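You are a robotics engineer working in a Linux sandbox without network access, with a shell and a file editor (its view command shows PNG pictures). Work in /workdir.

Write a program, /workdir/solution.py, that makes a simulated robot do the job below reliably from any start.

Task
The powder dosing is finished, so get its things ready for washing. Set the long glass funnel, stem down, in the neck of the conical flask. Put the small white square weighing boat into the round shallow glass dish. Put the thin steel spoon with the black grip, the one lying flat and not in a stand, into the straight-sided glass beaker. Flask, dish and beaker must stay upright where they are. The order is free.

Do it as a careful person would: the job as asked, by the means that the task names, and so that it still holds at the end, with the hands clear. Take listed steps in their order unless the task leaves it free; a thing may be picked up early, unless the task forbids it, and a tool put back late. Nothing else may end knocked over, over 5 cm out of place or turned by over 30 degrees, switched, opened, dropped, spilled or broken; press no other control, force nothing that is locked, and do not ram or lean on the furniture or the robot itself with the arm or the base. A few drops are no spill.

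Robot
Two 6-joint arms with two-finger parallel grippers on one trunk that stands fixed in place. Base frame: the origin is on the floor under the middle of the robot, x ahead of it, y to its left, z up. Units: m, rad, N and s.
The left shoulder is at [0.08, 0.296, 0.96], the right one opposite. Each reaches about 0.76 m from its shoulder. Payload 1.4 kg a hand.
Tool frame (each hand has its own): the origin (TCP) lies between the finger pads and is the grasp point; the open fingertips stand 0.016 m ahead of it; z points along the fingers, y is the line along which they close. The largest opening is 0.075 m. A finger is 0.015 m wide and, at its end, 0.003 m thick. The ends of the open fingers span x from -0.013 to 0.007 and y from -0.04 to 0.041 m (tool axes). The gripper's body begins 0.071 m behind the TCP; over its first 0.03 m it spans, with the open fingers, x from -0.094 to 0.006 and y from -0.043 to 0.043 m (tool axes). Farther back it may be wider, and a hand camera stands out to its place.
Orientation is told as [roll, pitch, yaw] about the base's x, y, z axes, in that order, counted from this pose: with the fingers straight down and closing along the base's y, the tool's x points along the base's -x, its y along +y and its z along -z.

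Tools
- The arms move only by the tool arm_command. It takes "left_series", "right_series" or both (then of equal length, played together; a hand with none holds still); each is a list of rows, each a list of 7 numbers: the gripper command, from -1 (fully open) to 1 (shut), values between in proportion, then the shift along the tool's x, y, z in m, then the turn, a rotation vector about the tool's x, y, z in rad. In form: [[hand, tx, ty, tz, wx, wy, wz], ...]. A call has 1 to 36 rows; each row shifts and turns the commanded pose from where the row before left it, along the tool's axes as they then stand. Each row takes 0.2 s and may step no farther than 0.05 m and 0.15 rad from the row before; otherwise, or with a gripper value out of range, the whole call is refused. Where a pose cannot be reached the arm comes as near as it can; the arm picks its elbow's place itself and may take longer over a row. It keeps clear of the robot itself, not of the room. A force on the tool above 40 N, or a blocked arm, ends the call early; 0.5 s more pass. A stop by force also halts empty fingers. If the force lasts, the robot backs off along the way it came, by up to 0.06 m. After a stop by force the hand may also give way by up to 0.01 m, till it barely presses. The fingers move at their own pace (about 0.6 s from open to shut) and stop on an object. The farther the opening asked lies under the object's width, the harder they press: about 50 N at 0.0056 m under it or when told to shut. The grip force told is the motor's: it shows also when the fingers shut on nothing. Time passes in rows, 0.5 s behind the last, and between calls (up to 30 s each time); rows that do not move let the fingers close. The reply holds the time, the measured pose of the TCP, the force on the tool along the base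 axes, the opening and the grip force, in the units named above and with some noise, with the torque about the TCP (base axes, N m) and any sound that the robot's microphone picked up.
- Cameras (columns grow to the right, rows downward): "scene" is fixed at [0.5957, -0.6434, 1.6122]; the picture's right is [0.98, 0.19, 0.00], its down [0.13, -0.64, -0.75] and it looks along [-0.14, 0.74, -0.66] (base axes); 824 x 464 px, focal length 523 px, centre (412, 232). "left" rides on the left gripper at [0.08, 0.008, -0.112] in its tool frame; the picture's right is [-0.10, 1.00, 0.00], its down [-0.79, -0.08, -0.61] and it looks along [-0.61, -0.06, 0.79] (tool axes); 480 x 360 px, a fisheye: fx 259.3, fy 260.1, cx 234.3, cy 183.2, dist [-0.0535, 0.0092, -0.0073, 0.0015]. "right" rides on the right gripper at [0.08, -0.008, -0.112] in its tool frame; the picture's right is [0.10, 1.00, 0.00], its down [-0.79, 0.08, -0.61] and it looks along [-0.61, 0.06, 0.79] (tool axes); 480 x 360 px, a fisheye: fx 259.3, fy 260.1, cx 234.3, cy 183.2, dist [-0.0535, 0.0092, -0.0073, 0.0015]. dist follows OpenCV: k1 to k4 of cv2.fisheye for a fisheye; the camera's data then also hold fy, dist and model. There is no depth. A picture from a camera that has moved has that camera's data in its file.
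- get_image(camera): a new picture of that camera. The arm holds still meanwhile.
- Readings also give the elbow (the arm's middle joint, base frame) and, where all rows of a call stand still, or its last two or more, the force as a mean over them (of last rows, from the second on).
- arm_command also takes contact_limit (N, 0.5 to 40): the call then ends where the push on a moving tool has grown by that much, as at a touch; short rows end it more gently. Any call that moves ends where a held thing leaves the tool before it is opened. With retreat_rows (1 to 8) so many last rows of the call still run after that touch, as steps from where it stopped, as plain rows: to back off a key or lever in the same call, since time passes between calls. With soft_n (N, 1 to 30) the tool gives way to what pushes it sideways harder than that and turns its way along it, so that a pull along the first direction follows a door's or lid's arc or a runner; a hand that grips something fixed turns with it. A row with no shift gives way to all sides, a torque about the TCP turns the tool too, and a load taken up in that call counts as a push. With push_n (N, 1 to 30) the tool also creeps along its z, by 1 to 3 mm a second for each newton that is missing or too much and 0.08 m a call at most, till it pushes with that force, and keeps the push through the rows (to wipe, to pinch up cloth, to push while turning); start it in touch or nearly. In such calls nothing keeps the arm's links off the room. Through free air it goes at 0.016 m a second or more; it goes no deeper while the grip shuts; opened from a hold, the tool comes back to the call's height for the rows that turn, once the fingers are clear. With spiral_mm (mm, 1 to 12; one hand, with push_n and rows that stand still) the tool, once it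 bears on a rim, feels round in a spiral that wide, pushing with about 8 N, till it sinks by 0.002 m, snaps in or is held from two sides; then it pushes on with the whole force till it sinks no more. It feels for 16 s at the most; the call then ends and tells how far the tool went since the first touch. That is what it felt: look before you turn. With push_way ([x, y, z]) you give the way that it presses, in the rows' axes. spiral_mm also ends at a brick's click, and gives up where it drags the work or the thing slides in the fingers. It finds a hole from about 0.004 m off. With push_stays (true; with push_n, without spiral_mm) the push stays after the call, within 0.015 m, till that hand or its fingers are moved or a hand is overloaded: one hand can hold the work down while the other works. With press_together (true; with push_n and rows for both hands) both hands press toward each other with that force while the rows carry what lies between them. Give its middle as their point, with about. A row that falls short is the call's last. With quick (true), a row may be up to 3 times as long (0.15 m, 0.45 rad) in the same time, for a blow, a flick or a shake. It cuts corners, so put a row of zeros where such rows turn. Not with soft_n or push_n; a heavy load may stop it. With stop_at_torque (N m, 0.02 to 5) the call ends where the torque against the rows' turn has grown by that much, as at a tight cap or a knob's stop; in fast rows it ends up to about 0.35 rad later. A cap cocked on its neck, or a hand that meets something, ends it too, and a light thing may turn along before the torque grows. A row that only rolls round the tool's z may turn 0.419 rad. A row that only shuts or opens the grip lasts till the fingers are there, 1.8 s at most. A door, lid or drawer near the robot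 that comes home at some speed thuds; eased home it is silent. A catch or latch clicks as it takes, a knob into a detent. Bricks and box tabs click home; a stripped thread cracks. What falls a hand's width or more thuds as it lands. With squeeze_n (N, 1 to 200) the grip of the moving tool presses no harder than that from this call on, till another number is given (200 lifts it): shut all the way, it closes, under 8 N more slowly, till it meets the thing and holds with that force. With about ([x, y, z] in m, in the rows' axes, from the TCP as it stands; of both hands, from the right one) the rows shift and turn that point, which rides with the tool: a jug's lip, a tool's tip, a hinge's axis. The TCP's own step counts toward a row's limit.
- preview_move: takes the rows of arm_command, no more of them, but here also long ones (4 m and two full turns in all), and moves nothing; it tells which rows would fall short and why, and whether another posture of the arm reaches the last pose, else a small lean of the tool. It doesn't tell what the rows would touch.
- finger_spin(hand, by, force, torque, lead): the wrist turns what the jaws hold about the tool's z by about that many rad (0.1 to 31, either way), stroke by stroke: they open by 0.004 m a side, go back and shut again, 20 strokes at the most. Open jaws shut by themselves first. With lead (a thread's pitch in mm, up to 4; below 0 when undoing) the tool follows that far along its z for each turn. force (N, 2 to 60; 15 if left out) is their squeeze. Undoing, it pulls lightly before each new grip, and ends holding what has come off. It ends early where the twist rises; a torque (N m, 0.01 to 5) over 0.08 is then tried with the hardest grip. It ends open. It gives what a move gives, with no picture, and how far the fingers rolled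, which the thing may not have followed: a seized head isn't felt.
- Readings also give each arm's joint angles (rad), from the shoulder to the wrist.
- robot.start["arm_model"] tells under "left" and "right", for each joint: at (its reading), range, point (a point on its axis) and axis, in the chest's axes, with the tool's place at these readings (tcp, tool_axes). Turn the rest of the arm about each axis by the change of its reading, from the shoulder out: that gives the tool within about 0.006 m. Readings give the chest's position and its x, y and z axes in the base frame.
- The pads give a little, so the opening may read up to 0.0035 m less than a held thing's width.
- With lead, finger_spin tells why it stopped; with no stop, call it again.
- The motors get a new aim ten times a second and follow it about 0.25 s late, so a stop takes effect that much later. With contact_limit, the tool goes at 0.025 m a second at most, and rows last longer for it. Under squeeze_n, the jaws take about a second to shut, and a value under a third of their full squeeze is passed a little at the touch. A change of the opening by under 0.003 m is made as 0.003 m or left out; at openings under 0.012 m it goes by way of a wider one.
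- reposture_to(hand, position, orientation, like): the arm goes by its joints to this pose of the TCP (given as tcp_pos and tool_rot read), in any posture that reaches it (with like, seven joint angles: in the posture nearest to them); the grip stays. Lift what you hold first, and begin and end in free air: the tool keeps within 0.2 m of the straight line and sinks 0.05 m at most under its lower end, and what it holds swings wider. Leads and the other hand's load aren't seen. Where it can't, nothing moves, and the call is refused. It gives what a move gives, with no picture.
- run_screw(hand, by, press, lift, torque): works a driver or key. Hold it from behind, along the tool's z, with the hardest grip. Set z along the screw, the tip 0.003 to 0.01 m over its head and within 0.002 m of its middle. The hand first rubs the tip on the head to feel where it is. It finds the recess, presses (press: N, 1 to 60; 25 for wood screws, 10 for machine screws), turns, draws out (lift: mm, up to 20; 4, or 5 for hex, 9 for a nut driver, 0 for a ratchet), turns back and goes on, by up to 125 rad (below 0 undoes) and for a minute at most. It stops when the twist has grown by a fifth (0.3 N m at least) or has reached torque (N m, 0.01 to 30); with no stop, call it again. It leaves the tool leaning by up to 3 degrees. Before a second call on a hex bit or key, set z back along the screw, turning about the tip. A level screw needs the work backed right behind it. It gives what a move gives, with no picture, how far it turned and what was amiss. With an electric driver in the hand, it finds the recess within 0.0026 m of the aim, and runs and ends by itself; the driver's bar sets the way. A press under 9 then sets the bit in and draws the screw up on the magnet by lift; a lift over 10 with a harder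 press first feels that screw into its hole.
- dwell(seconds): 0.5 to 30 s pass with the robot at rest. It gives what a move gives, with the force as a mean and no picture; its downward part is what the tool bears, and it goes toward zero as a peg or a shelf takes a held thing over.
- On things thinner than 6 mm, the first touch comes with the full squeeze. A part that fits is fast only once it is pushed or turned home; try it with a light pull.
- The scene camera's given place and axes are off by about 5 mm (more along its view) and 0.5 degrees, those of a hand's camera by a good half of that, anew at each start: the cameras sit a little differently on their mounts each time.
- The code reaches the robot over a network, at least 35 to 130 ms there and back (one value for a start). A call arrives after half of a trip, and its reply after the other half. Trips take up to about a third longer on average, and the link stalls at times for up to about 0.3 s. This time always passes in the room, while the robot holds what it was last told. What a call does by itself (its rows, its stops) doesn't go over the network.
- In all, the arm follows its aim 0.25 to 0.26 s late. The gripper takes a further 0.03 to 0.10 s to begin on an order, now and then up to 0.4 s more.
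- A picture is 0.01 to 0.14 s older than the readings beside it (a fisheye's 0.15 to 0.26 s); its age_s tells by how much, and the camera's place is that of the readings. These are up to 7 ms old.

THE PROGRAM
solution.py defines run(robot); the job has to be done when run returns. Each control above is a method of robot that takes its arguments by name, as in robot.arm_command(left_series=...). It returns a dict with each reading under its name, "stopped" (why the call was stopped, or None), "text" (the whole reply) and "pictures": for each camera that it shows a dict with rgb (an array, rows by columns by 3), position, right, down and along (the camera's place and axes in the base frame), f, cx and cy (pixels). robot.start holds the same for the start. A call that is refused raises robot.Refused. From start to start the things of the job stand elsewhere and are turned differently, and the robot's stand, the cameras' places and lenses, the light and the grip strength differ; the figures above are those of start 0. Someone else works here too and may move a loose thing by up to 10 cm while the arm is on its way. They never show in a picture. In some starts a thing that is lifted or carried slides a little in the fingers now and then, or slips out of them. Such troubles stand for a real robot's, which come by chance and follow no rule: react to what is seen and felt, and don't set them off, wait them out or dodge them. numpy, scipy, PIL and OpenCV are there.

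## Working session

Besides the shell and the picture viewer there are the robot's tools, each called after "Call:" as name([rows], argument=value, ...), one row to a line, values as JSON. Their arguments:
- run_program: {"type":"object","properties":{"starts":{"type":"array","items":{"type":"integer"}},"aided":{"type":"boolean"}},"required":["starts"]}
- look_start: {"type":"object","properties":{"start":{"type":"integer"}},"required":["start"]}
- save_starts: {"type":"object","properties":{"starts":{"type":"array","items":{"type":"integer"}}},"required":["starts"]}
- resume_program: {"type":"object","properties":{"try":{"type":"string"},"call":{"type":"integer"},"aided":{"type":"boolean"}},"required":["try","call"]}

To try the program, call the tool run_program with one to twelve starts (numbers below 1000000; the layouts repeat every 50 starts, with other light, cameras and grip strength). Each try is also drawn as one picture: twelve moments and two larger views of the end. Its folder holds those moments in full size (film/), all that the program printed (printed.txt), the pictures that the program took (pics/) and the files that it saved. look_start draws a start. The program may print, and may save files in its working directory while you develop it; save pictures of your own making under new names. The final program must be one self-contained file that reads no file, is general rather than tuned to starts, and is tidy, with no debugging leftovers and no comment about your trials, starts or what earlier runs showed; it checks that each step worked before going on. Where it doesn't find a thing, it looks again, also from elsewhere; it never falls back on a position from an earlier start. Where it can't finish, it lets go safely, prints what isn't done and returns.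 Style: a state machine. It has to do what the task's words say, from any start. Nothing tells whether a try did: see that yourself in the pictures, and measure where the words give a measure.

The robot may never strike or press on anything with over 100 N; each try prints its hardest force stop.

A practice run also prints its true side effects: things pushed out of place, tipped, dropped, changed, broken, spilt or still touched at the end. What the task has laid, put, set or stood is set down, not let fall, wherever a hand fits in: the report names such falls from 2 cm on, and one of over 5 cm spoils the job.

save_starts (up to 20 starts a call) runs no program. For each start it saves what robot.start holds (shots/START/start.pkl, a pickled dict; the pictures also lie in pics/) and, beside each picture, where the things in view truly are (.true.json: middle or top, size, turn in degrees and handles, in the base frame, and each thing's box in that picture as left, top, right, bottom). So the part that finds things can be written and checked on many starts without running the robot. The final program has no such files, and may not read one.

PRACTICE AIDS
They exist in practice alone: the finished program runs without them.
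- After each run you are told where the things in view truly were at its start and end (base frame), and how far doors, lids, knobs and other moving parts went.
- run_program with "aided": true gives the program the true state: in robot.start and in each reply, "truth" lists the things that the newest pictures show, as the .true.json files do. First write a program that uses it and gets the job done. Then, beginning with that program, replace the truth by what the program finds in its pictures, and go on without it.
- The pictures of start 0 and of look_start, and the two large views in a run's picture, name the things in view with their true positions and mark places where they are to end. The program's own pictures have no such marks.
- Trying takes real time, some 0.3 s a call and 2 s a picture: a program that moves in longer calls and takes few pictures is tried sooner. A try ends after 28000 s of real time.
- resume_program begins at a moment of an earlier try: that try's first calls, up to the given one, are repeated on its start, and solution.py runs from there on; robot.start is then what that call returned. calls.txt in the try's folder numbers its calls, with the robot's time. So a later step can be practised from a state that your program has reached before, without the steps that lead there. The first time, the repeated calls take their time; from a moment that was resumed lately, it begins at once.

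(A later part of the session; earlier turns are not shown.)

```bash
cd /workdir; cat parts/p3_world.py
```

```text
# ---------------------------------------------------------------------- what the robot knows

NAMES = ("beaker", "funnel", "flask", "dish", "spoon", "boat")
VESSEL = {"boat": "dish", "spoon": "beaker", "funnel": "flask"}
BENCH_AREA = np.array([[0.33, -0.56], [0.9, 0.56]])
# The merit of an outline that confirms a thing at its place, and the merit that finds it anew.
SEEN = {"beaker": 0.22, "funnel": 0.22, "flask": 0.22, "dish": 0.27, "spoon": 0.38, "boat": 0.22, "gripper": 0.22}
SEEN_OFF_BENCH = {"funnel": 0.22, "spoon": 0.25, "boat": 0.22}
FOUND = {"beaker": 0.37, "funnel": 0.34, "flask": 0.34, "dish": 0.36, "spoon": 0.45, "boat": 0.34}
CLEARLY = 0.12                                # merit beyond SEEN that leaves no doubt
SLIP = {"boat": spread([0.001, 0, 0.001], [0, 3 * DEG, 0]),         # how each may slide in the fingers
        "spoon": spread([0.005, 0, 0.005], [0, 14 * DEG, 0]), "funnel": spread([0.007, 0, 0.004], [0, 12 * DEG, 0])}


class Arm:
    """One arm: its readings and, by the belief's calibration, where it truly is."""

    ZEROS = 2 * DEG                                           # spreads: of the joints' zeros,
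    SAG = 0.003                                               # of their give per N m,
    ROOT = spread(0.006, 0.3 * DEG)                           # of the arm's footing,
    PLAY = np.array([0.15, 0.15, 0.2, 0.3, 0.35, 0.35]) * DEG  # of the joints from stop to stop
    MOUNT = spread([0.003, 0.002, 0.0035], 0.3 * DEG)         # and of the camera on the hand

    def __init__(self, hand, belief, start):
        self.hand, self.belief = hand, belief
        self.slots, self.mount_slots = belief.claim(21), belief.claim(6)
        self.joints, self.opening = self.joints_in(start), start[hand + "_opening"]
        self.grip, self.lead = -1.0, np.zeros(6)              # as commanded: the fingers; the aim's lead on the joints
        self.mount = compose(inverse(links(hand, self.joints)[3]), camera_pose(start["pictures"][hand]))

    def joints_in(self, reading):
        q, s = reading[self.hand + "_joint angles"], -SIDE[self.hand]
        return np.array([s * q[0], q[1], q[3], q[4], s * (q[5] - np.pi / 2), s * q[6]])

    def read(self, reading):
        joints = self.joints_in(reading)
        travel = np.linalg.norm(joints - self.joints)
        if travel > 0.004:
            self.belief.forget(self.slots[15:], 0.9 * np.exp(-travel / 0.7))
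        self.joints, self.opening = joints, reading[self.hand + "_opening"]

    def joint_errors(self, joints, states):
        upper, fore, wrist, tool = links(self.hand, joints)
        s, e, w, h = (np.sum(point * spin(2, joints[..., 0])[..., 0], -1) for point in
                      (upper[0], fore[0], wrist[0], tool[0] - apply(tool[1], HAND - 0.05 * UP)))
        torques = 9.8 * np.stack([1.1 * e + 0.5 * w + 1.45 * h - 3.05 * s, 0.5 * w + 1.45 * h - 1.95 * e,
                                  1.2 * (h - w)], -1)
        v = states[..., self.slots]
        sag = (0.002 + self.SAG * v[..., 6:9]) * torques
        return self.ZEROS * v[..., :6] + self.PLAY * v[..., 15:] + sag @ np.eye(6)[1:4]

    def footing(self, states):
        root = arm_root(self.hand), np.eye(3)
        return compose(twisted(root, self.ROOT * states[..., self.slots[9:15]]), inverse(root))

    def frames(self, joints, states=None):
        """True frames of the links for joint readings."""
        states = self.belief.mean if states is None else states
        footing = self.footing(states)
        return [compose(footing, frame) for frame in links(self.hand, joints + self.joint_errors(joints, states))]

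    def pose_at(self, states):
        return self.frames(self.joints, states)[3]

    def pose(self):
        return self.pose_at(self.belief.mean)

    def mount_at(self, states):
        return twisted(self.mount, self.MOUNT * states[..., self.mount_slots])

    def camera(self):
        return Body(self.hand, np.r_[self.slots, self.mount_slots],
                    lambda states: compose(self.pose_at(states), self.mount_at(states)))

    def solve(self, pose):
        """Joint readings that truly put the tool at the poses, and the room left to the arm's limits (m)."""
        true, reach = joints_for(self.hand, compose(inverse(self.footing(self.belief.mean)), pose))
        joints = true - self.joint_errors(true - self.joint_errors(true, self.belief.mean), self.belief.mean)
        too_straight = np.maximum(0.45 - joints[..., 2:3], 0)         # an arm that is too short stops with its elbow bent
        return joints + too_straight * [0, -0.49, 1, -0.51, 0, 0], np.minimum(joint_room(joints), reach - 0.002)

    def balls(self, joints, opening):
        frames = self.frames(joints)
        return np.concatenate([placed(frame, balls) for frame, balls in
                               zip(frames, LINK_BALLS + (hand_balls(self.hand, opening),))], -2)


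class Thing(Body):
    """One of the job's things; it rests on the bench, or has a holder: a hand or a vessel."""

    def __init__(self, name, belief):
        super().__init__(name, belief.claim(6), None)
        self.own, self.belief, self.holder, self.doubt = self.slots, belief, None, None
        self.known, self.sought, self.fallen = False, True, False
        self.sightings = {}                         # merit beyond what is needed, in the newest pictures that can tell
        self.witnesses, self.evidence = set(), 0.0  # the cameras that have seen it where it was found; their last vote
        self.bed = self.backdrop = None             # its pose and the scene before it was taken up

    def pose(self):
        return self.pose_at(self.belief.mean)

    def seen(self, surplus=0.0):
        return any(merit >= surplus for merit in self.sightings.values())

    def missed(self):
        return bool(self.sightings) and not self.seen()

    def vote(self):
        if self.sightings:
            self.evidence = sum(max(merit, -0.08) for merit in self.sightings.values())
        return self.evidence

    def rest(self, pose, shape, askew=False):
        """Puts the thing on the bench; askew, it may lean on something."""
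        doubt = spread([0.02, 0.02, 0.004 * askew], np.array([12 * askew, 12 * askew, 10 * (self.name in VESSEL)]) * DEG)
        self.belief.forget(self.own)
        self.slots, self.doubt, self.holder, self.sightings = self.own, doubt, None, {}
        self.shape, self.known, self.witnesses, self.evidence = shape, True, set(), 0.0
        self.pose_at = lambda states: twisted(pose, doubt * states[..., self.own])

    def attach(self, holder, seat, doubt, pivot=0.0):
        """Seats the thing in a holder; in doubt, it turns about the point of its z axis at pivot."""
        if self.holder is None:
            self.bed = self.pose()
        self.belief.forget(self.own)
        self.slots, self.doubt, self.holder, self.sightings = np.r_[self.own, holder.slots], doubt, holder, {}
        seat, back = compose(seat, (pivot * UP, np.eye(3))), (-pivot * UP, np.eye(3))
        self.pose_at = lambda states: compose(holder.pose_at(states),
                                              compose(twisted(seat, doubt * states[..., self.own]), back))

    def lose(self):
        self.known, self.sought, self.holder, self.sightings, self.evidence = False, True, None, {}, 0.0

    def seat(self):
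        return compose(inverse(self.holder.pose()), self.pose())

    def loosen(self, by):
        self.belief.loosen(self.own, np.divide(by, self.doubt, out=np.zeros(6), where=self.doubt > 0))


class World:
    """Keeps track of arms, cameras and things."""

    def __init__(self, robot):
        self.robot, self.belief, self.rng = robot, Belief(), np.random.default_rng(0)
        self.arms = {hand: Arm(hand, self.belief, robot.start) for hand in SIDE}
        self.things = {name: Thing(name, self.belief) for name in NAMES}
        self.trial = Thing("spoon", self.belief)
        slots, given = self.belief.claim(6), camera_pose(robot.start["pictures"]["scene"])
        doubt = spread(0.006, 0.45 * DEG)
        self.scene = Body("scene", slots, lambda states: twisted(given, doubt * states[..., slots]))

    def calibrate_mount(self, arm, picture):
        """Finds how the camera sits on its hand from the open fingers in its picture."""
        view = View(picture, Body(arm.hand, arm.mount_slots, arm.mount_at))
        fingers = Body("gripper", arm.mount_slots, lambda states: twisted((np.zeros(3), np.eye(3)), 0 * states[..., :6]))
        merit, _, state = self.best_fit(view, fingers)
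        if merit > SEEN["gripper"]:
            self.belief.fit([(view, fingers)], state, (1.5, 1), keep=True)

    def view(self, camera, picture):
        """The picture, with all that the robot's own body hides marked."""
        view = View(picture, self.scene if camera == "scene" else self.arms[camera].camera())
        eye = view.pose_at(self.belief.mean)
        for arm in self.arms.values():
            if arm.hand != camera:
                view.hide(arm.balls(arm.joints, arm.opening), eye, 0.004)
                continue
            mount = arm.mount_at(self.belief.mean)
            finger = np.vstack([FINGER_EDGE, [[-0.06, 0.0375, -0.06], [0.006, 0.0375, -0.06]]])
            for side in (1, -1):
                view.hide_hull((finger + [0, (arm.opening - OPEN) / 2, 0]) * [1, side, 1], mount)
            view.hide_hull(np.array(list(itertools.product((-0.09, 0.008), (-0.052, 0.052), (-0.061, -0.07)))), mount)
        return view

    def best_fit(self, view, thing, count=1200):
        """The best match of a thing near its believed pose: merit, share in view and state."""
        states = self.belief.draws(np.union1d(view.slots, thing.slots), count, self.rng)
        rough = view.match(thing.shape, thing.pose_at(states), view.pose_at(states), 2, 2)[0]
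        best = -np.inf, 0.0, 0.0, None
        for k in [0, *np.argsort(-rough)[:3]]:
            state, cost = self.belief.fit([(view, thing)], states[k])
            merit, share = view.match(thing.shape, thing.pose_at(state), view.pose_at(state))
            if merit - 0.004 * cost > best[0] and cost < 30:
                best = merit - 0.004 * cost, merit / max(share, 0.3), share, state
        return best[1:]

    def track(self, view, thing, surplus=0.0):
        """Takes in the view if it shows the thing about where it is believed to be; tells whether it did."""
        thing.sightings.pop(view.name, None)
        if view.match(thing.shape, thing.pose(), view.pose_at(self.belief.mean))[1] < 0.25:
            return False
        fits, shape = {}, thing.shape
        for thing.shape in {shape} | {posture[0] for posture in POSTURES[thing.name] if thing.fallen}:
            fits[thing.shape] = self.best_fit(view, thing)
        best = max(sorted(fits), key=lambda each: fits[each][0])
        merit, share, state = fits[best]
        NOTE(view, thing, merit, share)
        merit -= (SEEN_OFF_BENCH if thing.holder else SEEN)[thing.name]
        thing.shape = best if merit >= surplus else shape
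        if merit >= surplus:
            self.belief.fit([(view, thing)], state, (1.5, 1), keep=True)
            thing.witnesses.add(view.name)
            thing.sought &= len(thing.witnesses) < 2
        if merit >= surplus or merit < 0 and (share > 0.5 or state is None):
            thing.sightings[view.name] = merit
        return merit >= surplus

    def sweep(self, view, posture, area, yaws):
        """The best place for a thing in this posture on this part of the bench, with its merit."""
        shape, eye = posture[0], view.pose_at(self.belief.mean)
        x, y = (grid.ravel() for grid in np.meshgrid(*(np.arange(a, b, 0.005) for a, b in area.T)))
        spots = (np.stack([x, y, BENCH + 0 * x], -1) - eye[0]) @ eye[1]
        inside = (spots[:, 2] > 0) & (np.abs(view.project(spots) - view.centre) < view.centre + 20).all(1)
        doubt = view.doubt(shape, resting(posture, x, y, yaws[0]), eye)
        x, y, doubt = (values[inside & (doubt < 0.35)] for values in (x, y, doubt))
        rough = []
        for yaw, first in itertools.product(yaws, range(0, len(x), 4000)):
            part = slice(first, first + 4000)
            poses = resting(posture, x[part], y[part], yaw)
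            merit = view.match(shape, poses, eye, 2 if view.name == "scene" else 3, 2)[0] - doubt[part]
            rough += [(merit[k], *poses[0][k, :2], yaw) for k in np.argsort(-merit)[:12]]
        tried, best = [], (0.0, None)
        for _, *place in sorted(rough, reverse=True):
            if len(tried) < 10 and all((np.abs(np.subtract(place, old)) > [0.008, 0.008, 0.15]).any() for old in tried):
                tried.append(place)
                self.trial.rest(resting(posture, *place), shape)
                state, cost = self.belief.fit([(view, self.trial)], windows=(4, 3, 2.5, 2, 1.5, 1))
                pose, camera = self.trial.pose_at(state), view.pose_at(state)
                merit, share = view.match(shape, pose, camera)
                merit = merit / max(share, 0.75) - view.doubt(shape, pose, camera) - 0.004 * cost
                if merit > best[0]:
                    best = merit, pose
        return best

    def search(self, view, thing):
        """The poses on the bench, with their outlines, at which this view may show the thing."""
        area, yaw = BENCH_AREA, 0.0
        if not thing.sought:
            area = np.clip(thing.pose()[0][:2] + [[-0.14], [0.14]], *BENCH_AREA)
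            yaw = yaw_of(thing.pose())
        usable, eye = view.usable.copy(), view.pose_at(self.belief.mean)
        for other in self.things.values():
            if other is not thing and other.sightings.get(view.name, -1) >= 0:
                points = outline(other.shape, compose(inverse(other.pose()), eye)[0])[0]
                view.hide(placed(other.pose(), np.c_[points, np.full(len(points), 0.001)]), eye, 0)
        finds = []
        for posture in POSTURES[thing.name][:None if thing.fallen else 1]:
            lies = posture[2] % 180 > 0
            yaws = np.arange(0, 360, 5) if lies else np.arange(0, 90 if thing.name == "boat" else 180, 15)
            near = (np.cos(yaws * DEG) > 0.97) | (not lies) | thing.fallen
            for some in filter(len, (yaws[near], yaws[~near]) if thing.name in VESSEL else [yaws[:1]]):
                merit, pose = self.sweep(view, posture, area, yaw + some * DEG)
                NOTE(view, thing, merit, -1 if merit > FOUND[thing.name] else -2)
                if merit > FOUND[thing.name]:
                    finds.append((pose, posture[0]))
                    break
        view.usable = usable
        return finds

    def find(self, views, thing):
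        """Searches for a thing that is unknown or may have left its place; all views vote on each find."""
        def settle(body, finder, pose, shape):
            dish, eye = self.things["dish"], finder.pose_at(self.belief.mean)[0]
            on_dish = thing.name == "boat" and dish.known and np.linalg.norm(pose[0] - dish.pose()[0]) < 0.07
            body.rest(shifted(pose, 0.005 * on_dish * (eye - pose[0]) / (eye - pose[0])[2]), shape, on_dish)
            for view in sorted(views, key=lambda view: view is not finder):
                self.track(view, body)
            return body.vote()

        self.trial.name = thing.name
        enough = 0 if thing.seen(CLEARLY) and not thing.sought else CLEARLY
        best = thing.vote() + 0.14 if thing.known else -np.inf, None
        for view in views:
            if thing.sightings.get(view.name, -1 if thing.sought else 1) < enough:
                for find in self.search(view, thing):
                    with self.belief.supposing():
                        votes = settle(self.trial, view, *find)
                    if votes > best[0]:
                        best = votes, (view, *find)
        if best[1]:
            NOTE(best[1][0], thing, best[0], -3)
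            settle(thing, *best[1])

    def study(self, pictures):
        """Takes in all that these pictures, taken together, show; returns the views."""
        views = [self.view(camera, picture) for camera, picture in pictures.items()]
        pairs = []
        for thing in sorted(self.things.values(), key=lambda thing: thing.holder is not None):
            thing.sightings = {}
            if thing.known:
                thing.loosen(spread(0.0005, 0.25 * DEG))
                pairs += [(view.against(*thing.backdrop) if view.name == "scene" and thing.holder and thing.backdrop
                           else view, thing) for view in views        # a hand's camera can't tell how its load has slid
                          if thing.holder is not self.arms.get(view.name, False)]
        SHOWN = pairs
        for surplus in (CLEARLY, 0):
            pairs = [pair for pair in pairs if not self.track(*pair, surplus)]
        for view in views:
            if view.name in self.arms:
                self.recalibrate(view)
        for view, thing in pairs:
            if thing.sightings.get(view.name, 0) < 0 and isinstance(thing.holder, Arm):
                thing.loosen(SLIP[thing.name])
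                self.track(view, thing)
        for thing in self.things.values():
            if thing.sought or thing.holder is None:
                self.find(views, thing)
            thing.vote()
        SHOW(self, views, SHOWN)
        return views

    def recalibrate(self, view):
        """Takes back the trust in an arm whose camera shows the things all beside their places."""
        def merits(states, *coarse):
            camera = view.pose_at(states)
            return np.array([view.match(thing.shape, thing.pose_at(states), camera, *coarse)[0] for thing in things])

        things = [thing for thing in self.things.values()
                  if thing.known and not isinstance(thing.holder, Arm) and view.name in thing.sightings]
        if sum(thing.sightings[view.name] < 0 for thing in things) < 1 or len(things) < 2 \
                or sum(thing.sightings[view.name] > CLEARLY for thing in things) > len(things) / 2:
            return
        slots, pairs = self.arms[view.name].slots, [(view, thing) for thing in things]
        before = merits(self.belief.mean)
        with self.belief.supposing():
            self.belief.loosen(slots, 0.8)
            states = self.belief.draws(slots, 4000, self.rng)
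            fits = [self.belief.fit(pairs, states[k])[0] for k in np.argsort(-merits(states, 3, 2).sum(0))[:5]]
        state = max(fits, key=lambda state: merits(state).sum())
        gains = np.sort(merits(state) - before)
        NOTE(view, things[0], gains.sum(), -5)
        if gains.sum() > 0.3 and gains[-2] > 0.08:
            NOTE(view, things[0], gains.sum(), -4)
            self.belief.loosen(slots, 0.8)
            self.belief.fit(pairs, state, (1.5, 1), keep=True)
            for thing in things:
                self.track(view, thing)


def NOTE(*a): pass
def SHOW(*a): pass
```

```bash
cd /workdir; cat parts/p2_vision.py
```

```text
# ------------------------------------------------------------------------ outlines of things

LINE, STEP, SHINE = 0, 1, 2      # a dark line; an edge that is darker to its left; a bright line
FUNNEL_STEM, FUNNEL_CONE = 0.142, 0.094
SPOON_GRIP = np.array([0.014, 0.016, 0.0125])             # half sizes
SPOON_LENGTH = 0.1115                                     # from the grip's middle to the bowl's end
FLASK_HEIGHT, BEAKER_HEIGHT = 0.145, 0.095


def ring(radius, height, count, kind):
    angle = (np.arange(count) + 0.5) * 2 * np.pi / count
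    c, s = np.cos(angle), np.sin(angle)
    points = np.stack([radius * c, radius * s, height + 0 * c], -1)
    return points, np.stack([-s, c, 0 * c], -1), kind, 1.0


def flanks(eye, low, high, count):
    """Both silhouette lines of a cone between two (radius, height) pairs, as seen from eye."""
    share = np.tile((np.arange(count) + 0.5) / count, 2)
    radius, height = low[0] + share * (high[0] - low[0]), low[1] + share * (high[1] - low[1])
    slope = (high[0] - low[0]) / (high[1] - low[1])
    x, y, z = (eye[..., k, None] for k in range(3))
    cosine = (low[0] + slope * (z - low[1])) / np.hypot(x, y)
    angle = np.arctan2(y, x) + np.repeat([1, -1], count) * np.arccos(np.clip(cosine, -1, 1))
    c, s = np.cos(angle), np.sin(angle)
    points = np.stack([radius * c, radius * s, height + 0 * c], -1)
    return points, np.stack([slope * c, slope * s, 1 + 0 * c], -1), LINE, np.abs(cosine) < 0.95


def block(eye, half, count):
    """The edges of a dark box that lie on its silhouette, as seen from eye."""
    parts = []
    for along, sign_a, sign_b in itertools.product(range(3), (1, -1), (1, -1)):
        a, b = (along + 1) % 3, (along + 2) % 3
        points = np.zeros((count, 3))
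        points[:, along] = half[along] * 1.7 * ((np.arange(count) + 0.5) / count - 0.5)
        points[:, a], points[:, b] = sign_a * half[a], sign_b * half[b]
        way = (sign_a * eye[..., a] > half[a]) * 1.0 - (sign_b * eye[..., b] > half[b])
        tangent = (way * sign_a * sign_b)[..., None, None] * np.eye(3)[along]
        parts.append((points, tangent, STEP, np.abs(way)[..., None]))
    return parts


def square(half, height, count, kind):
    run = ((np.arange(count) + 0.5) / count - 0.5) * 1.6 * half
    side = np.stack([half + 0 * run, run, height + 0 * run], -1)
    quarters = spin(2, np.arange(4) * np.pi / 2)
    return [(side @ q.T, q[:, 1] * (-1 if kind == STEP else 1), kind, 1.0) for q in quarters]


FINGER_EDGE = np.array([[-0.042, 0.0375, -0.0375], [-0.0254, 0.0375, -0.0125], [-0.0154, 0.0375, 0.003],
                        [-0.0039, 0.0375, 0.0146], [0.006, 0.039, 0.0184], [0.006, 0.042, 0.003],
                        [0.006, 0.0446, -0.012], [0.006, 0.0526, -0.031], [0.006, 0.0608, -0.0507],
                        [0.006, 0.0613, -0.059]])


def gripper_edges():
    """The silhouette of the open fingers as their own camera sees it."""
    parts = []
    for side in (1, -1):
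        for a, b, count in zip(FINGER_EDGE, FINGER_EDGE[1:], (6, 4, 3, 2, 3, 3, 4, 4, 2)):
            points = (a + np.outer((np.arange(count) + 0.5) / count, b - a)) * [1, side, 1]
            parts.append((points, -side * unit(b - a) * [1, side, 1], STEP, 1.0))
    return parts


def outline(name, eye):
    """Points, tangents, kinds and weights of a thing's visible curves, in its own frame."""
    if name == "dish":
        parts = [ring(0.043, 0.0128, 48, LINE)]
    elif name == "beaker":
        parts = [ring(0.0345, 0.095, 40, LINE), flanks(eye, (0.0323, 0.01), (0.0323, 0.08), 8),
                 ring(0.0346, 0.002, 16, STEP)]
    elif name == "flask":
        parts = [ring(0.017, 0.1434, 24, LINE), flanks(eye, (0.0151, 0.108), (0.0151, 0.135), 3),
                 flanks(eye, (0.0384, 0.008), (0.0151, 0.107), 10), ring(0.0416, 0.002, 24, STEP)]
    elif name == "funnel":
        parts = [ring(0.0442, 0.0932, 36, LINE), flanks(eye, (0.0045, 0.0), (0.0407, 0.09), 12),
                 flanks(eye, (0.0039, -FUNNEL_STEM), (0.0039, 0.0), 14)]
    elif name == "boat":
        parts = square(0.0236, 0.01, 6, STEP) + square(0.0218, 0.01, 6, SHINE)
    elif name == "upturned boat":
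        parts = square(0.0195, 0.01, 12, STEP)
    elif name == "gripper":
        parts = gripper_edges()
    else:
        rod = np.outer(np.linspace(-0.105, -0.02, 14), UP)
        half = [0.0119, 0.0154, 0.011] if name == "spoon" else [0.0154, 0.0119, 0.011]
        clear = np.linalg.norm(np.cross(rod, unit(eye[..., None, :] - rod)), axis=-1) > 0.014      # of the grip
        parts = block(eye, np.array(half), 4) + [(rod, UP, LINE, clear)]
    shapes = [eye.shape[:-1] + (part[0].shape[-2],) for part in parts]
    points, tangents = (np.concatenate([np.broadcast_to(part[k], shape + (3,))
                                        for part, shape in zip(parts, shapes)], -2) for k in (0, 1))
    kinds = np.concatenate([np.full(shape[-1], part[2]) for part, shape in zip(parts, shapes)])
    weights = np.concatenate([np.broadcast_to(part[3], shape) for part, shape in zip(parts, shapes)], -1)
    return points, tangents, kinds, weights * 1.0


# How things rest on the bench: outline, height and tilt of their frame. All but the first follow a fall.
POSTURES = {"boat": (("boat", 0.0, 0), ("upturned boat", 0.0, 0)),
            "spoon": (("spoon", SPOON_GRIP[0], 90), ("spoon on edge", SPOON_GRIP[1], 90),
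                      ("spoon", 0.0145, 130), ("spoon", SPOON_GRIP[2], 180)),
            "funnel": (("funnel", 0.0285, 80),),
            **{name: ((name, 0.0, 0),) for name in ("dish", "beaker", "flask")}}


def resting(posture, x, y, yaw):
    """Poses of a thing on the bench; a funnel or spoon that lies has its z along yaw."""
    x, y, yaw = np.broadcast_arrays(x, y, yaw)
    return np.stack([x, y, BENCH + posture[1] + 0 * x], -1), spin(2, yaw) @ spin(1, posture[2] * DEG)


def yaw_of(pose):
    return np.arctan2(-pose[1][0, 1], pose[1][1, 1])


# ---------------------------------------------------------------------------------- pictures

class Belief:
    """All unknowns as one Gaussian; each is a deviation in units of its first spread."""

    def __init__(self):
        self.mean, self.covariance = np.zeros(0), np.zeros((0, 0))

    def claim(self, count):
        slots = np.arange(count) + len(self.mean)
        self.mean, self.covariance = np.pad(self.mean, (0, count)), np.pad(self.covariance, (0, count))
        self.forget(slots)
        return slots

    def forget(self, slots, kept=0.0):
        """Lets these unknowns take new values, which keep the given share of the old ones."""
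        self.mean[slots] *= kept
        self.covariance[slots] *= kept
        self.covariance[:, slots] *= kept
        self.covariance[slots, slots] += 1 - kept ** 2

    def loosen(self, slots, by):
        self.covariance[slots, slots] += np.square(by)

    @contextlib.contextmanager
    def supposing(self):
        """What is taken in meanwhile is dropped again."""
        saved = self.mean.copy(), self.covariance.copy()
        yield
        self.mean, self.covariance = saved

    def draws(self, slots, count, rng):
        """Random states in which these slots vary; the first one is the mean."""
        root = np.linalg.cholesky(self.covariance[np.ix_(slots, slots)] + 1e-12 * np.eye(len(slots)))
        states = np.tile(self.mean, (count, 1))
        states[1:, slots] += 1.2 * rng.normal(size=(count - 1, len(slots))) @ root.T
        return states

    def fit(self, pairs, start=None, windows=(3, 2.5, 2, 1.5, 1.5, 1), keep=False):
        """The state in which outlines and pictures of the (view, thing) pairs agree best, and
        how unlikely it was beforehand. With keep, the belief takes it in."""
        bodies = list({id(body): body for pair in pairs for body in pair}.values())
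        slots = np.unique(np.concatenate([body.slots for body in bodies]))
        before = np.linalg.inv(self.covariance[np.ix_(slots, slots)])
        state = (self.mean if start is None else start).copy()
        nudges = np.zeros((len(slots) + 1, len(state)))
        nudges[1 + np.arange(len(slots)), slots] = 1e-4
        for window in windows:
            poses, twists = {}, {}
            for body in bodies:
                p, r = body.pose_at(state + nudges)
                change = r[1:] @ r[0].T
                poses[id(body)] = p[0], r[0]
                twists[id(body)] = np.c_[p[1:] - p[0], change[:, 2, 1], change[:, 0, 2], change[:, 1, 0]].T / 1e-4
            normal, pull = before.copy(), before @ (self.mean - state)[slots]
            for view, thing in pairs:
                offsets, weights, slopes, points = view.offsets(thing.shape, poses[id(thing)], poses[id(view)], window)
                jacobian = sum(sign * np.hstack([slopes, np.cross(points - poses[id(body)][0], slopes)])
                               @ twists[id(body)] for body, sign in ((thing, 1), (view, -1)))
                normal += jacobian.T @ (jacobian * weights[:, None])
                pull += jacobian.T @ (weights * offsets)
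            state[slots] += np.linalg.solve(normal, pull)
        step = (state - self.mean)[slots]
        if keep:
            gain = self.covariance[:, slots] @ before
            self.mean = self.mean + gain @ step
            self.covariance -= gain @ (self.covariance[np.ix_(slots, slots)] - np.linalg.inv(normal)) @ gain.T
            self.covariance = (self.covariance + self.covariance.T) / 2
        return state, step @ before @ step


class Body:
    """Something with an uncertain pose: pose_at(states) depends on these slots of the state."""

    def __init__(self, name, slots, pose_at):
        self.name, self.shape, self.slots, self.pose_at = name, name, slots, pose_at


def camera_pose(picture):
    axes = np.array([picture["right"], picture["down"], picture["along"]], float).T
    return np.array(picture["position"], float), Rotation.from_matrix(axes).as_matrix()


class View(Body):
    """A picture with its line and edge maps; its pose is that of the camera."""

    WAYS = 12                                                       # orientations per half turn

    def __init__(self, picture, camera):
        super().__init__(camera.name, camera.slots, camera.pose_at)
        self.focal = np.array([picture["f"], picture.get("fy", picture["f"])])
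        self.centre = np.array([picture["cx"], picture["cy"]]) - 0.5
        self.fisheye = picture["dist"] if picture.get("model") == "fisheye" else None
        self.gray = np.asarray(picture["rgb"], np.float32).mean(2)
        self.usable = np.zeros(self.gray.shape, np.uint8)
        self.usable[3:-3, 3:-3] = 1
        if self.fisheye is not None:
            y, x = np.indices(self.gray.shape)
            rim = (cv2.blur(self.gray, (3, 3)) < 12) & (np.hypot(x - self.centre[0], y - self.centre[1]) > 220)
            self.usable[cv2.dilate(rim.astype(np.uint8), np.ones((11, 11))) > 0] = 0
        self.filter()

    def against(self, gray, usable):
        """This view without the fine detail that an earlier picture of the same fixed camera showed too."""
        view = copy.copy(self)
        view.usable = self.usable & usable
        gain = np.median(((self.gray + 1) / (gray + 1))[view.usable > 0])
        view.gray = np.maximum(self.gray - gain * (gray - cv2.GaussianBlur(gray, (0, 0), 6)), 0)
        view.filter(any_line=True)
        return view

    def filter(self, any_line=False):
        """Fills the maps [kind, orientation, row, column] of strength over the grain."""
        level = cv2.GaussianBlur(self.gray, (0, 0), 3) + 30
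        bright = level > np.percentile(level, 55)
        y, x = np.mgrid[-6:7, -6:7].astype(np.float32)

        def responses(width, order):
            out = []
            for angle in np.arange(self.WAYS) * np.pi / self.WAYS:
                across = (x * np.cos(angle) + y * np.sin(angle)) / width
                bell = np.exp(-0.5 * (across ** 2 + ((y * np.cos(angle) - x * np.sin(angle)) / 2) ** 2))
                kernel = bell * (across if order == 1 else across ** 2 - (bell * across ** 2).sum() / bell.sum())
                out.append(cv2.filter2D(self.gray, -1, kernel / np.abs(kernel).sum()) / level)
            out = np.array(out)
            return out / max(1.48 * np.median(np.abs(out[::3, bright])), 0.002)

        ridge, edge = responses(0.9, 2), responses(0.9, 1)
        dark = np.maximum(ridge - 0.4 * np.abs(edge), 0.3 * np.abs(edge))
        shine = -ridge - 0.2 * np.abs(edge)
        self.strength = np.empty((4 * self.WAYS,) + self.gray.shape, np.float16)
        self.evidence = np.empty(self.strength.shape, np.uint8)     # 127 stands for certainty
        for k, layer in enumerate(itertools.chain(np.maximum(dark, shine) if any_line else dark, edge, -edge, shine)):
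            self.strength[k], self.evidence[k] = layer, 127.5 - 381 / (np.maximum(layer, 1) + 2)
        self.busy = np.maximum(self.evidence.max(0) / 127 - 0.25, 0)
        self.merits = {}

    def merit(self, slack):
        """Evidence over the clutter around it, for outlines that may lie slack pixels off."""
        if slack not in self.merits:
            disc = cv2.getStructuringElement(cv2.MORPH_ELLIPSE, (2 * slack + 1, 2 * slack + 1))
            wide = np.array([cv2.dilate(layer, disc) for layer in self.evidence], np.int8)
            for a, b in ((0, 1), (1, 3), (3, 4)):
                group = wide[a * self.WAYS:b * self.WAYS]
                group -= np.rint(cv2.GaussianBlur(group.mean(0, np.float32), (0, 0), 4 + slack)).astype(np.int8)
            self.merits[slack] = wide
        return self.merits[slack]

    def project(self, points):
        """Pixels of points given in the camera's frame."""
        flat, depth = points[..., :2], points[..., 2]
        if self.fisheye is None:
            scale = 1 / np.maximum(depth, 1e-3)
        else:
            radius = np.hypot(flat[..., 0], flat[..., 1]) + 1e-9
            angle = np.arctan2(radius, depth)
            k, s = self.fisheye, np.minimum(angle, 1.3) ** 2
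            scale = angle * (1 + s * (k[0] + s * (k[1] + s * (k[2] + s * k[3])))) / radius
        return flat * scale[..., None] * self.focal + self.centre

    def cell(self, pixels):
        rows, columns = self.gray.shape
        return (np.clip(pixels[..., 1] + 0.5, 0, rows - 1).astype(int),
                np.clip(pixels[..., 0] + 0.5, 0, columns - 1).astype(int))

    def hide(self, balls, camera, margin):
        """Marks what lies behind (or around) these balls as not usable."""
        centres = (balls[:, :3] - camera[0]) @ camera[1]
        distance = np.linalg.norm(centres, axis=1)
        ahead = (centres[:, 2] > 0.3 * distance) & (distance > 0.03)
        radii = (balls[:, 3] + margin) / distance * self.focal[0]
        if self.fisheye is None:
            radii *= (distance / np.maximum(centres[:, 2], 1e-3)) ** 1.5
        for pixel, radius in zip(self.project(centres[ahead]), radii[ahead]):
            cv2.circle(self.usable, (int(pixel[0]), int(pixel[1])), int(radius + 2), 0, -1)

    def hide_hull(self, points, camera):
        inside = (points - camera[0]) @ camera[1]
        if inside[:, 2].min() > 0.01:
            hull = cv2.convexHull(self.project(inside).astype(np.int32))
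            cv2.fillConvexPoly(self.usable, hull, 0)
            cv2.polylines(self.usable, [hull], True, 0, 5)

    def trace(self, name, seen, every=1):
        """Pixels, normals, map layers, weights and points of a thing at pose seen (camera frame)."""
        points, tangents, kinds, weights = outline(name, inverse(seen)[0])
        back = np.swapaxes(seen[1], -1, -2)
        points = points[..., ::every, :] @ back + seen[0][..., None, :]
        pixels = self.project(points)
        way = self.project(points + 1e-3 * (tangents[..., ::every, :] @ back)) - pixels
        angle = np.arctan2(way[..., 0], -way[..., 1])
        sector = np.rint(angle * self.WAYS / np.pi).astype(int)
        kinds = kinds[::every]
        layers = np.array([0, 1, 3])[kinds] * self.WAYS + sector % (np.array([1, 2, 1])[kinds] * self.WAYS)
        return pixels, angle, layers, weights[..., ::every], points

    def match(self, name, pose, camera, slack=1, every=1):
        """Mean merit of a thing's outline at the poses, and the share of it that is in view."""
        pixels, _, layers, weights, _ = self.trace(name, compose(inverse(camera), pose), every)
        cell = self.cell(pixels)
        shown = weights * self.usable[cell]
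        total = weights.sum(-1) + 1e-9
        return (self.merit(slack)[(layers,) + cell] * shown).sum(-1) / (127 * total), shown.sum(-1) / total

    def doubt(self, name, pose, camera):
        """What speaks against a find: a grip that is not black, no plain bench round a boat or dish."""
        seen = compose(inverse(camera), pose)

        def cells(points):
            return self.cell(self.project(points @ np.swapaxes(seen[1], -1, -2) + seen[0][..., None, :]))

        if "spoon" in name:
            grip = self.gray[cells(np.vstack([np.eye(3), -np.eye(3)]) * 0.006)].mean(-1)
            bench = self.gray[cells(np.array(list(itertools.product([0.014], (-0.04, 0.04), (-0.08, -0.04, 0, 0.04)))))]
            return np.clip(1.5 * (grip / (np.sort(bench, -1)[..., -3] + 1) - 0.35), 0, 0.5)
        if name not in ("boat", "upturned boat", "dish"):
            return 0 * pose[0][..., 0]
        halo = 9 * np.linalg.norm(seen[0], axis=-1)[..., None, None] / self.focal[0]
        around = cells(ring(1, 0, 20, LINE)[0] * ((0.044 if name == "dish" else 0.031) + halo) + 0.005 * UP)
        inside = self.gray[cells(ring(0.008, 0.005, 4, LINE)[0])].mean(-1)
        unlike = np.abs(np.log((np.median(self.gray[around], -1) + 1) / (inside + 1)))
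        clutter = np.sort(np.where(self.usable[around], self.busy[around], 0.15), -1)[..., :14].mean(-1)
        return 1.5 * clutter + np.clip(2 * (unlike - 0.12), 0, 0.5) + 0.06 * (name == "upturned boat")

    def offsets(self, name, pose, camera, window):
        """How far the picture's curves lie beside the thing's outline, with weights and slopes."""
        pixels, angle, layers, weights, points = self.trace(name, compose(inverse(camera), pose))
        normals = np.stack([np.cos(angle), np.sin(angle)], -1)
        steps = np.arange(-int(4 * window) - 2, int(4 * window) + 3) * 0.5
        rows, columns = self.gray.shape
        probe = np.clip(pixels[:, None] + steps[:, None] * normals[:, None], 0, (columns - 1.01, rows - 1.01))
        u, v = probe[..., 0].astype(int), probe[..., 1].astype(int)
        a, b = probe[..., 0] - u, probe[..., 1] - v
        layer, s = layers[:, None], self.strength
        profile = ((s[layer, v, u] * (1 - a) + s[layer, v, u + 1] * a) * (1 - b)
                   + (s[layer, v + 1, u] * (1 - a) + s[layer, v + 1, u + 1] * a) * b)
        before, here, after = profile[:, :-2], profile[:, 1:-1], profile[:, 2:]
        clear = np.maximum(here - 1, 0)
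        peaks = (here >= before) * (here > after) * clear / (clear + 4) * np.exp(-0.5 * (steps[1:-1] / window) ** 2)
        best = np.arange(len(pixels)), peaks.argmax(1)
        bend = np.minimum(before[best] - 2 * here[best] + after[best], -1e-6)
        offsets = steps[1:-1][best[1]] + np.clip(0.25 * (before[best] - after[best]) / bend, -0.25, 0.25)
        weights = weights * peaks[best] * self.usable[self.cell(pixels)]
        slopes = np.stack([((self.project(points + 1e-4 * axis) - pixels) * normals).sum(-1) / 1e-4
                           for axis in camera[1]], -1)
        return offsets, weights, slopes, points @ camera[1].T + camera[0]
```

```bash
cd /workdir; cat parts/p0_head.py parts/p1_robot.py; cat dev/t47.py; cat dev/build.sh; cat dev/ed.py
```

```text
"""Gets the powder dosing things ready for washing.

The funnel goes stem down into the flask, the weighing boat into the dish and the spoon into
the beaker. Things are found by matching their outlines in the pictures, the same outlines tell
where the hands truly are, and every move is checked for reach and clearance before it is made.
"""
import collections
import contextlib
import copy
import enum
import itertools

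import cv2
import numpy as np
from scipy.spatial.transform import Rotation

BENCH = 0.91                                  # height of the bench top
UP = np.array([0.0, 0.0, 1.0])
SIDE = {"left": 1, "right": -1}
DEG = np.pi / 180


# ---------------------------------------------------------------------------------- geometry

def turn(vector):
    """Rotation matrices of rotation vectors (any leading shape)."""
    vector = np.asarray(vector, float)
    return Rotation.from_rotvec(vector.reshape(-1, 3)).as_matrix().reshape(vector.shape + (3,))


def turn_of(matrix):
    return Rotation.from_matrix(matrix).as_rotvec()


def spin(axis, angle):
    """Rotation matrices about base axis 0, 1 or 2."""
    angle = np.asarray(angle, float)
    i, j = (axis + 1) % 3, (axis + 2) % 3
    out = np.zeros(angle.shape + (3, 3))
    out[..., axis, axis] = 1
    out[..., i, i] = out[..., j, j] = np.cos(angle)
    out[..., j, i] = np.sin(angle)
    out[..., i, j] = -out[..., j, i]
    return out


def apply(matrix, vector):
    return np.einsum("...ij,...j->...i", matrix, vector)


def unit(vector):
    return vector / (np.linalg.norm(vector, axis=-1, keepdims=True) + 1e-12)


def compose(a, b):
    """Poses are pairs (position, rotation); this is pose b, given in frame a."""
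    return a[0] + apply(a[1], b[0]), a[1] @ b[1]


def inverse(a):
    back = np.swapaxes(a[1], -1, -2)
    return -apply(back, a[0]), back


def shifted(pose, by):
    return pose[0] + by, pose[1]


def twisted(pose, twist):
    """The pose moved by twist[:3] and turned about its own origin by twist[3:] (base axes)."""
    return pose[0] + twist[..., :3], turn(twist[..., 3:]) @ pose[1]


def twist_between(a, b):
    return np.r_[b[0] - a[0], turn_of(b[1] @ a[1].T)]


def differs(a, b, shift, angle):
    twist = twist_between(a, b)
    return np.linalg.norm(twist[:3]) > shift or np.linalg.norm(twist[3:]) > angle


def spread(shift, angle):
    """Uncertainty of a pose, as a twist of standard deviations."""
    return np.r_[np.broadcast_to(shift, 3), np.broadcast_to(angle, 3)]


# --------------------------------------------------------------------------- the robot's body

FINGERS_DOWN = np.diag([-1.0, 1.0, -1.0])
UPPER_ARM, FOREARM = np.array([0, 0, 0.264]), np.array([-0.06, 0, 0.245])
WRIST, HAND = np.array([0, 0, 0.074]), np.array([0.044, 0, 0.1664])
JOINT_LOW = np.array([-1.3, -1.536, 0.38, -1.536, -1.536, -2.059])
JOINT_HIGH = np.array([1.3, 2.059, 3.054, 1.536, 1.536, 2.059])
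OPEN = 0.075


def tool_axes(yaw, tilt, roll=0.0):
    """Fingers down, then rolled about x, swung forward by tilt and turned by yaw."""
    return spin(2, yaw) @ spin(0, roll) @ spin(1, -np.asarray(tilt)) @ FINGERS_DOWN


def arm_root(hand):
    return np.array([0.06, 0.3 * SIDE[hand], 0.96])


def links(hand, joints):
    """Frames of upper arm, forearm, wrist and tool, for joint angles of any leading shape."""
    q = np.moveaxis(joints, -1, 0)
    swing = spin(2, q[0])
    upper = arm_root(hand) + 0.02 * swing[..., 0], swing @ spin(1, q[1])
    fore = compose(upper, (UPPER_ARM, spin(1, q[2])))
    wrist = compose(fore, (FOREARM, spin(1, q[3])))
    roll = compose(wrist, (WRIST, spin(0, q[4]) @ spin(2, q[5])))
    return upper, fore, wrist, compose(roll, (HAND, np.eye(3)))


def joints_for(hand, pose):
    """Joint angles of tool poses, and how far these lie inside the arm's reach (m; < 0: beyond)."""
    pivot = pose[0] - apply(pose[1], HAND) - arm_root(hand)
    swing = np.arctan2(pivot[..., 1], pivot[..., 0])
    m = spin(2, -swing) @ pose[1]
    pitch = (np.arctan2(m[..., 0, 2], m[..., 2, 2]) + 1) % (2 * np.pi) - 1
    out = np.hypot(pivot[..., 0], pivot[..., 1]) - 0.02 - WRIST[2] * np.sin(pitch)
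    up = pivot[..., 2] - WRIST[2] * np.cos(pitch)
    a, b, span = UPPER_ARM[2], np.linalg.norm(FOREARM), np.hypot(out, up)
    bend = np.arccos(np.clip((span ** 2 - a * a - b * b) / (2 * a * b), -1, 1))
    shoulder = np.arctan2(out, up) - np.arctan2(b * np.sin(bend), a + b * np.cos(bend))
    elbow = bend + np.arctan2(-FOREARM[0], FOREARM[2])
    joints = np.stack([swing, shoulder, elbow, pitch - shoulder - elbow,
                       -np.arcsin(np.clip(m[..., 1, 2], -1, 1)), np.arctan2(m[..., 1, 0], m[..., 1, 1])], -1)
    return joints, a + b - span


def joint_room(joints):
    """How far the joints are from their limits, as a length at the hand."""
    return 0.15 * np.minimum(joints - JOINT_LOW, JOINT_HIGH - joints).min(-1)


def beads(start, end, count):
    """Balls (x, y, z, radius) in a row."""
    return np.linspace(start, end, count)


def hand_balls(hand, opening):
    """The gripper with its camera, as balls in the tool frame."""
    o, y = opening / 2, 0.008 * SIDE[hand]
    half = np.vstack([
        [[0.001, o + 0.002, 0.013, 0.003], [0.004, o + 0.002, 0.006, 0.003], [-0.005, o + 0.002, 0.006, 0.003]],
        beads([0.003, o + 0.003, -0.002, 0.004], [-0.002, o + 0.016, -0.056, 0.009], 6),
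        beads([-0.010, o + 0.003, -0.002, 0.004], [-0.050, o + 0.012, -0.058, 0.012], 5),
        beads([-0.002, o + 0.016, -0.062, 0.011], [-0.083, o + 0.016, -0.062, 0.011], 6),
        beads([-0.006, 0.031, -0.084, 0.016], [-0.082, 0.031, -0.084, 0.016], 4)])
    return np.vstack([half, half * [1, -1, 1, 1],
                      beads([-0.009, 0, -0.085, 0.016], [-0.079, 0, -0.085, 0.016], 3),
                      beads([-0.044, 0, -0.11, 0.034], [-0.044, 0, -0.166, 0.034], 3),
                      beads([-0.005, 0, -0.125, 0.01], [0.068, y, -0.122, 0.01], 5),
                      [[0.087, y, -0.121, 0.017]]])


LINK_BALLS = (beads([0, 0, 0.08, 0.05], [0, 0, 0.264, 0.05], 5),
              beads([-0.05, 0, 0.02, 0.046], [-0.06, 0, 0.245, 0.04], 7),
              np.array([[-0.025, 0, 0.02, 0.034], [0.022, 0, 0.04, 0.032], [-0.06, 0, 0.074, 0.044]]))


def placed(pose, balls):
    centres = balls[:, :3] @ np.swapaxes(pose[1], -1, -2) + pose[0][..., None, :]
    return np.concatenate([centres, np.broadcast_to(balls[:, 3:], centres.shape[:-1] + (1,))], -1)


"""open-loop perception on recorded runs: t35.py RUN [last call]; things are lost/fallen or put in vessels by the log's states"""
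import sys,os,re,glob,pickle,cv2,numpy as np,time
name=sys.argv[1];upto=int(sys.argv[2]) if len(sys.argv)>2 else 10**6;verbose=len(sys.argv)>3
d=sorted(glob.glob(f'/workdir/runs/{name}'))[-1];start,rep=pickle.load(open(d+'/log.pkl','rb'))
os.makedirs('/tmp/ol/'+name,exist_ok=True);os.chdir('/tmp/ol/'+name)
G={};exec(compile(open('/workdir/solution.py').read(),'sol','exec'),G);globals().update({k:v for k,v in G.items() if not k.startswith('__')})
states={}
for l in open(d+'/log.txt'):
    if l.startswith('=='): states.setdefault(int(l.split()[-1]),[]).append(l.split()[1])
class R: pass
R.start=start;W=World(R);t0=time.time();L={}
def report(i):
    while _D['log']:
        l=_D['log'].pop(0)
        if verbose and i>=int(sys.argv[3]) or 'RECAL' in l or 'TAKEN' in l and i>3: print('  ',l[:230])
    E={n:t.pose()[0]-_true_pose(n,L[n])[0] for n,t in W.things.items() if t.known and n in L and t.holder is None}
    m=np.median(list(E.values()),0);bad={n:(1000*(e-m)[:2]).round() for n,e in E.items() if np.hypot(*(e-m)[:2])>.006}
    if bad: print(i,_D['state'],'OFF',bad,{n:round(np.degrees(np.arccos(t.pose()[1][2,2]))) for n,t in W.things.items() if n in bad})
W.study({'scene':start['pictures']['scene']})
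for a in W.arms.values(): W.calibrate_mount(a,start['pictures'][a.hand])
pics={};held=None
def boat(i):
    t,v=W.things['boat'],W.things['dish'];lg=[l for l in _D['log'] if 'boa' in l];_D['log'].clear()
    if verbose and i>=int(sys.argv[3]): print(*[l[:200] for l in lg],sep='\n')
    if t.known and 'boat' in L and np.hypot(*np.subtract(L['boat']['centre'],L['dish']['centre'])[:2])<.08:
        e=compose(t.pose(),(.005*UP,np.eye(3)))[0]-v.pose()[0]
        print(name,i,_D['state'],t.shape[:2],{k[0]:round(float(v),2) for k,v in t.sightings.items()},(1000*e).round(),(1000*(np.array(L['boat']['centre'])-L['dish']['centre']+[0,0,.007])).round(),'tilt',round(np.degrees(np.arccos(t.pose()[1][2,2]))),L['boat']['tilt'],flush=True)

for i,(k,a,x) in enumerate(rep[:upto]+[('end',0,0)]):
    if pics and (k!='get_image' or a['camera'] in pics or i in states): W.study(pics);pics={};boat(i)
    for s in states.get(i,[]):
        _D['state']=s
        if s=='LIFT':
            arm=min(W.arms.values(),key=lambda a:a.pose()[0][2]);held=min((W.things[n] for n in VESSEL if W.things[n].known),key=lambda t:np.linalg.norm(t.pose()[0]-arm.pose()[0]));held.lose();held.sought=False
        if s=='RECOVER' and held: held.sought=held.fallen=True;held=None
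        if s=='CHECK' and held: held.sought=held.fallen=True;held=None
    if k=='arm_command':
        for arm in W.arms.values(): arm.read(x)
    elif k=='get_image':
        p=x['pictures'][a['camera']];p['rgb']=cv2.imdecode(p['rgb'],1);pics[a['camera']]=p;L.update({_TN.get(t['name']):t for t in x.get('truth',[])})
print(name,'done',round(time.time()-t0))
#!/bin/bash
# build.sh [final | drop "names" seed]
cd /workdir
if [ "$1" = final ]; then cat parts/p*.py > solution.py; else cat parts/p*.py dev/debug.py > solution.py; fi
if [ "$1" = drop ]; then sed "s/__DROPS__/'$2'.split()/; s/__SEED__/${3:-0}/" dev/drop.py >> solution.py; fi
python -m py_compile solution.py && rm -rf __pycache__
def sub(f,a,b):
    f='/workdir/parts/'+{0:'p0_head',1:'p1_robot',2:'p2_vision',3:'p3_world',4:'p4_plan',5:'p5_task'}[f]+'.py'
    s=open(f).read(); assert s.count(a)==1,(f,a,s.count(a)); open(f,'w').write(s.replace(a,b))
def between(f,a,b,new):
    f='/workdir/parts/'+{0:'p0_head',1:'p1_robot',2:'p2_vision',3:'p3_world',4:'p4_plan',5:'p5_task'}[f]+'.py'
    s=open(f).read(); assert s.count(a)==1,(f,a,s.count(a)); i=s.index(a);j=s.index(b,i+1); open(f,'w').write(s[:i]+new+s[j:])
```

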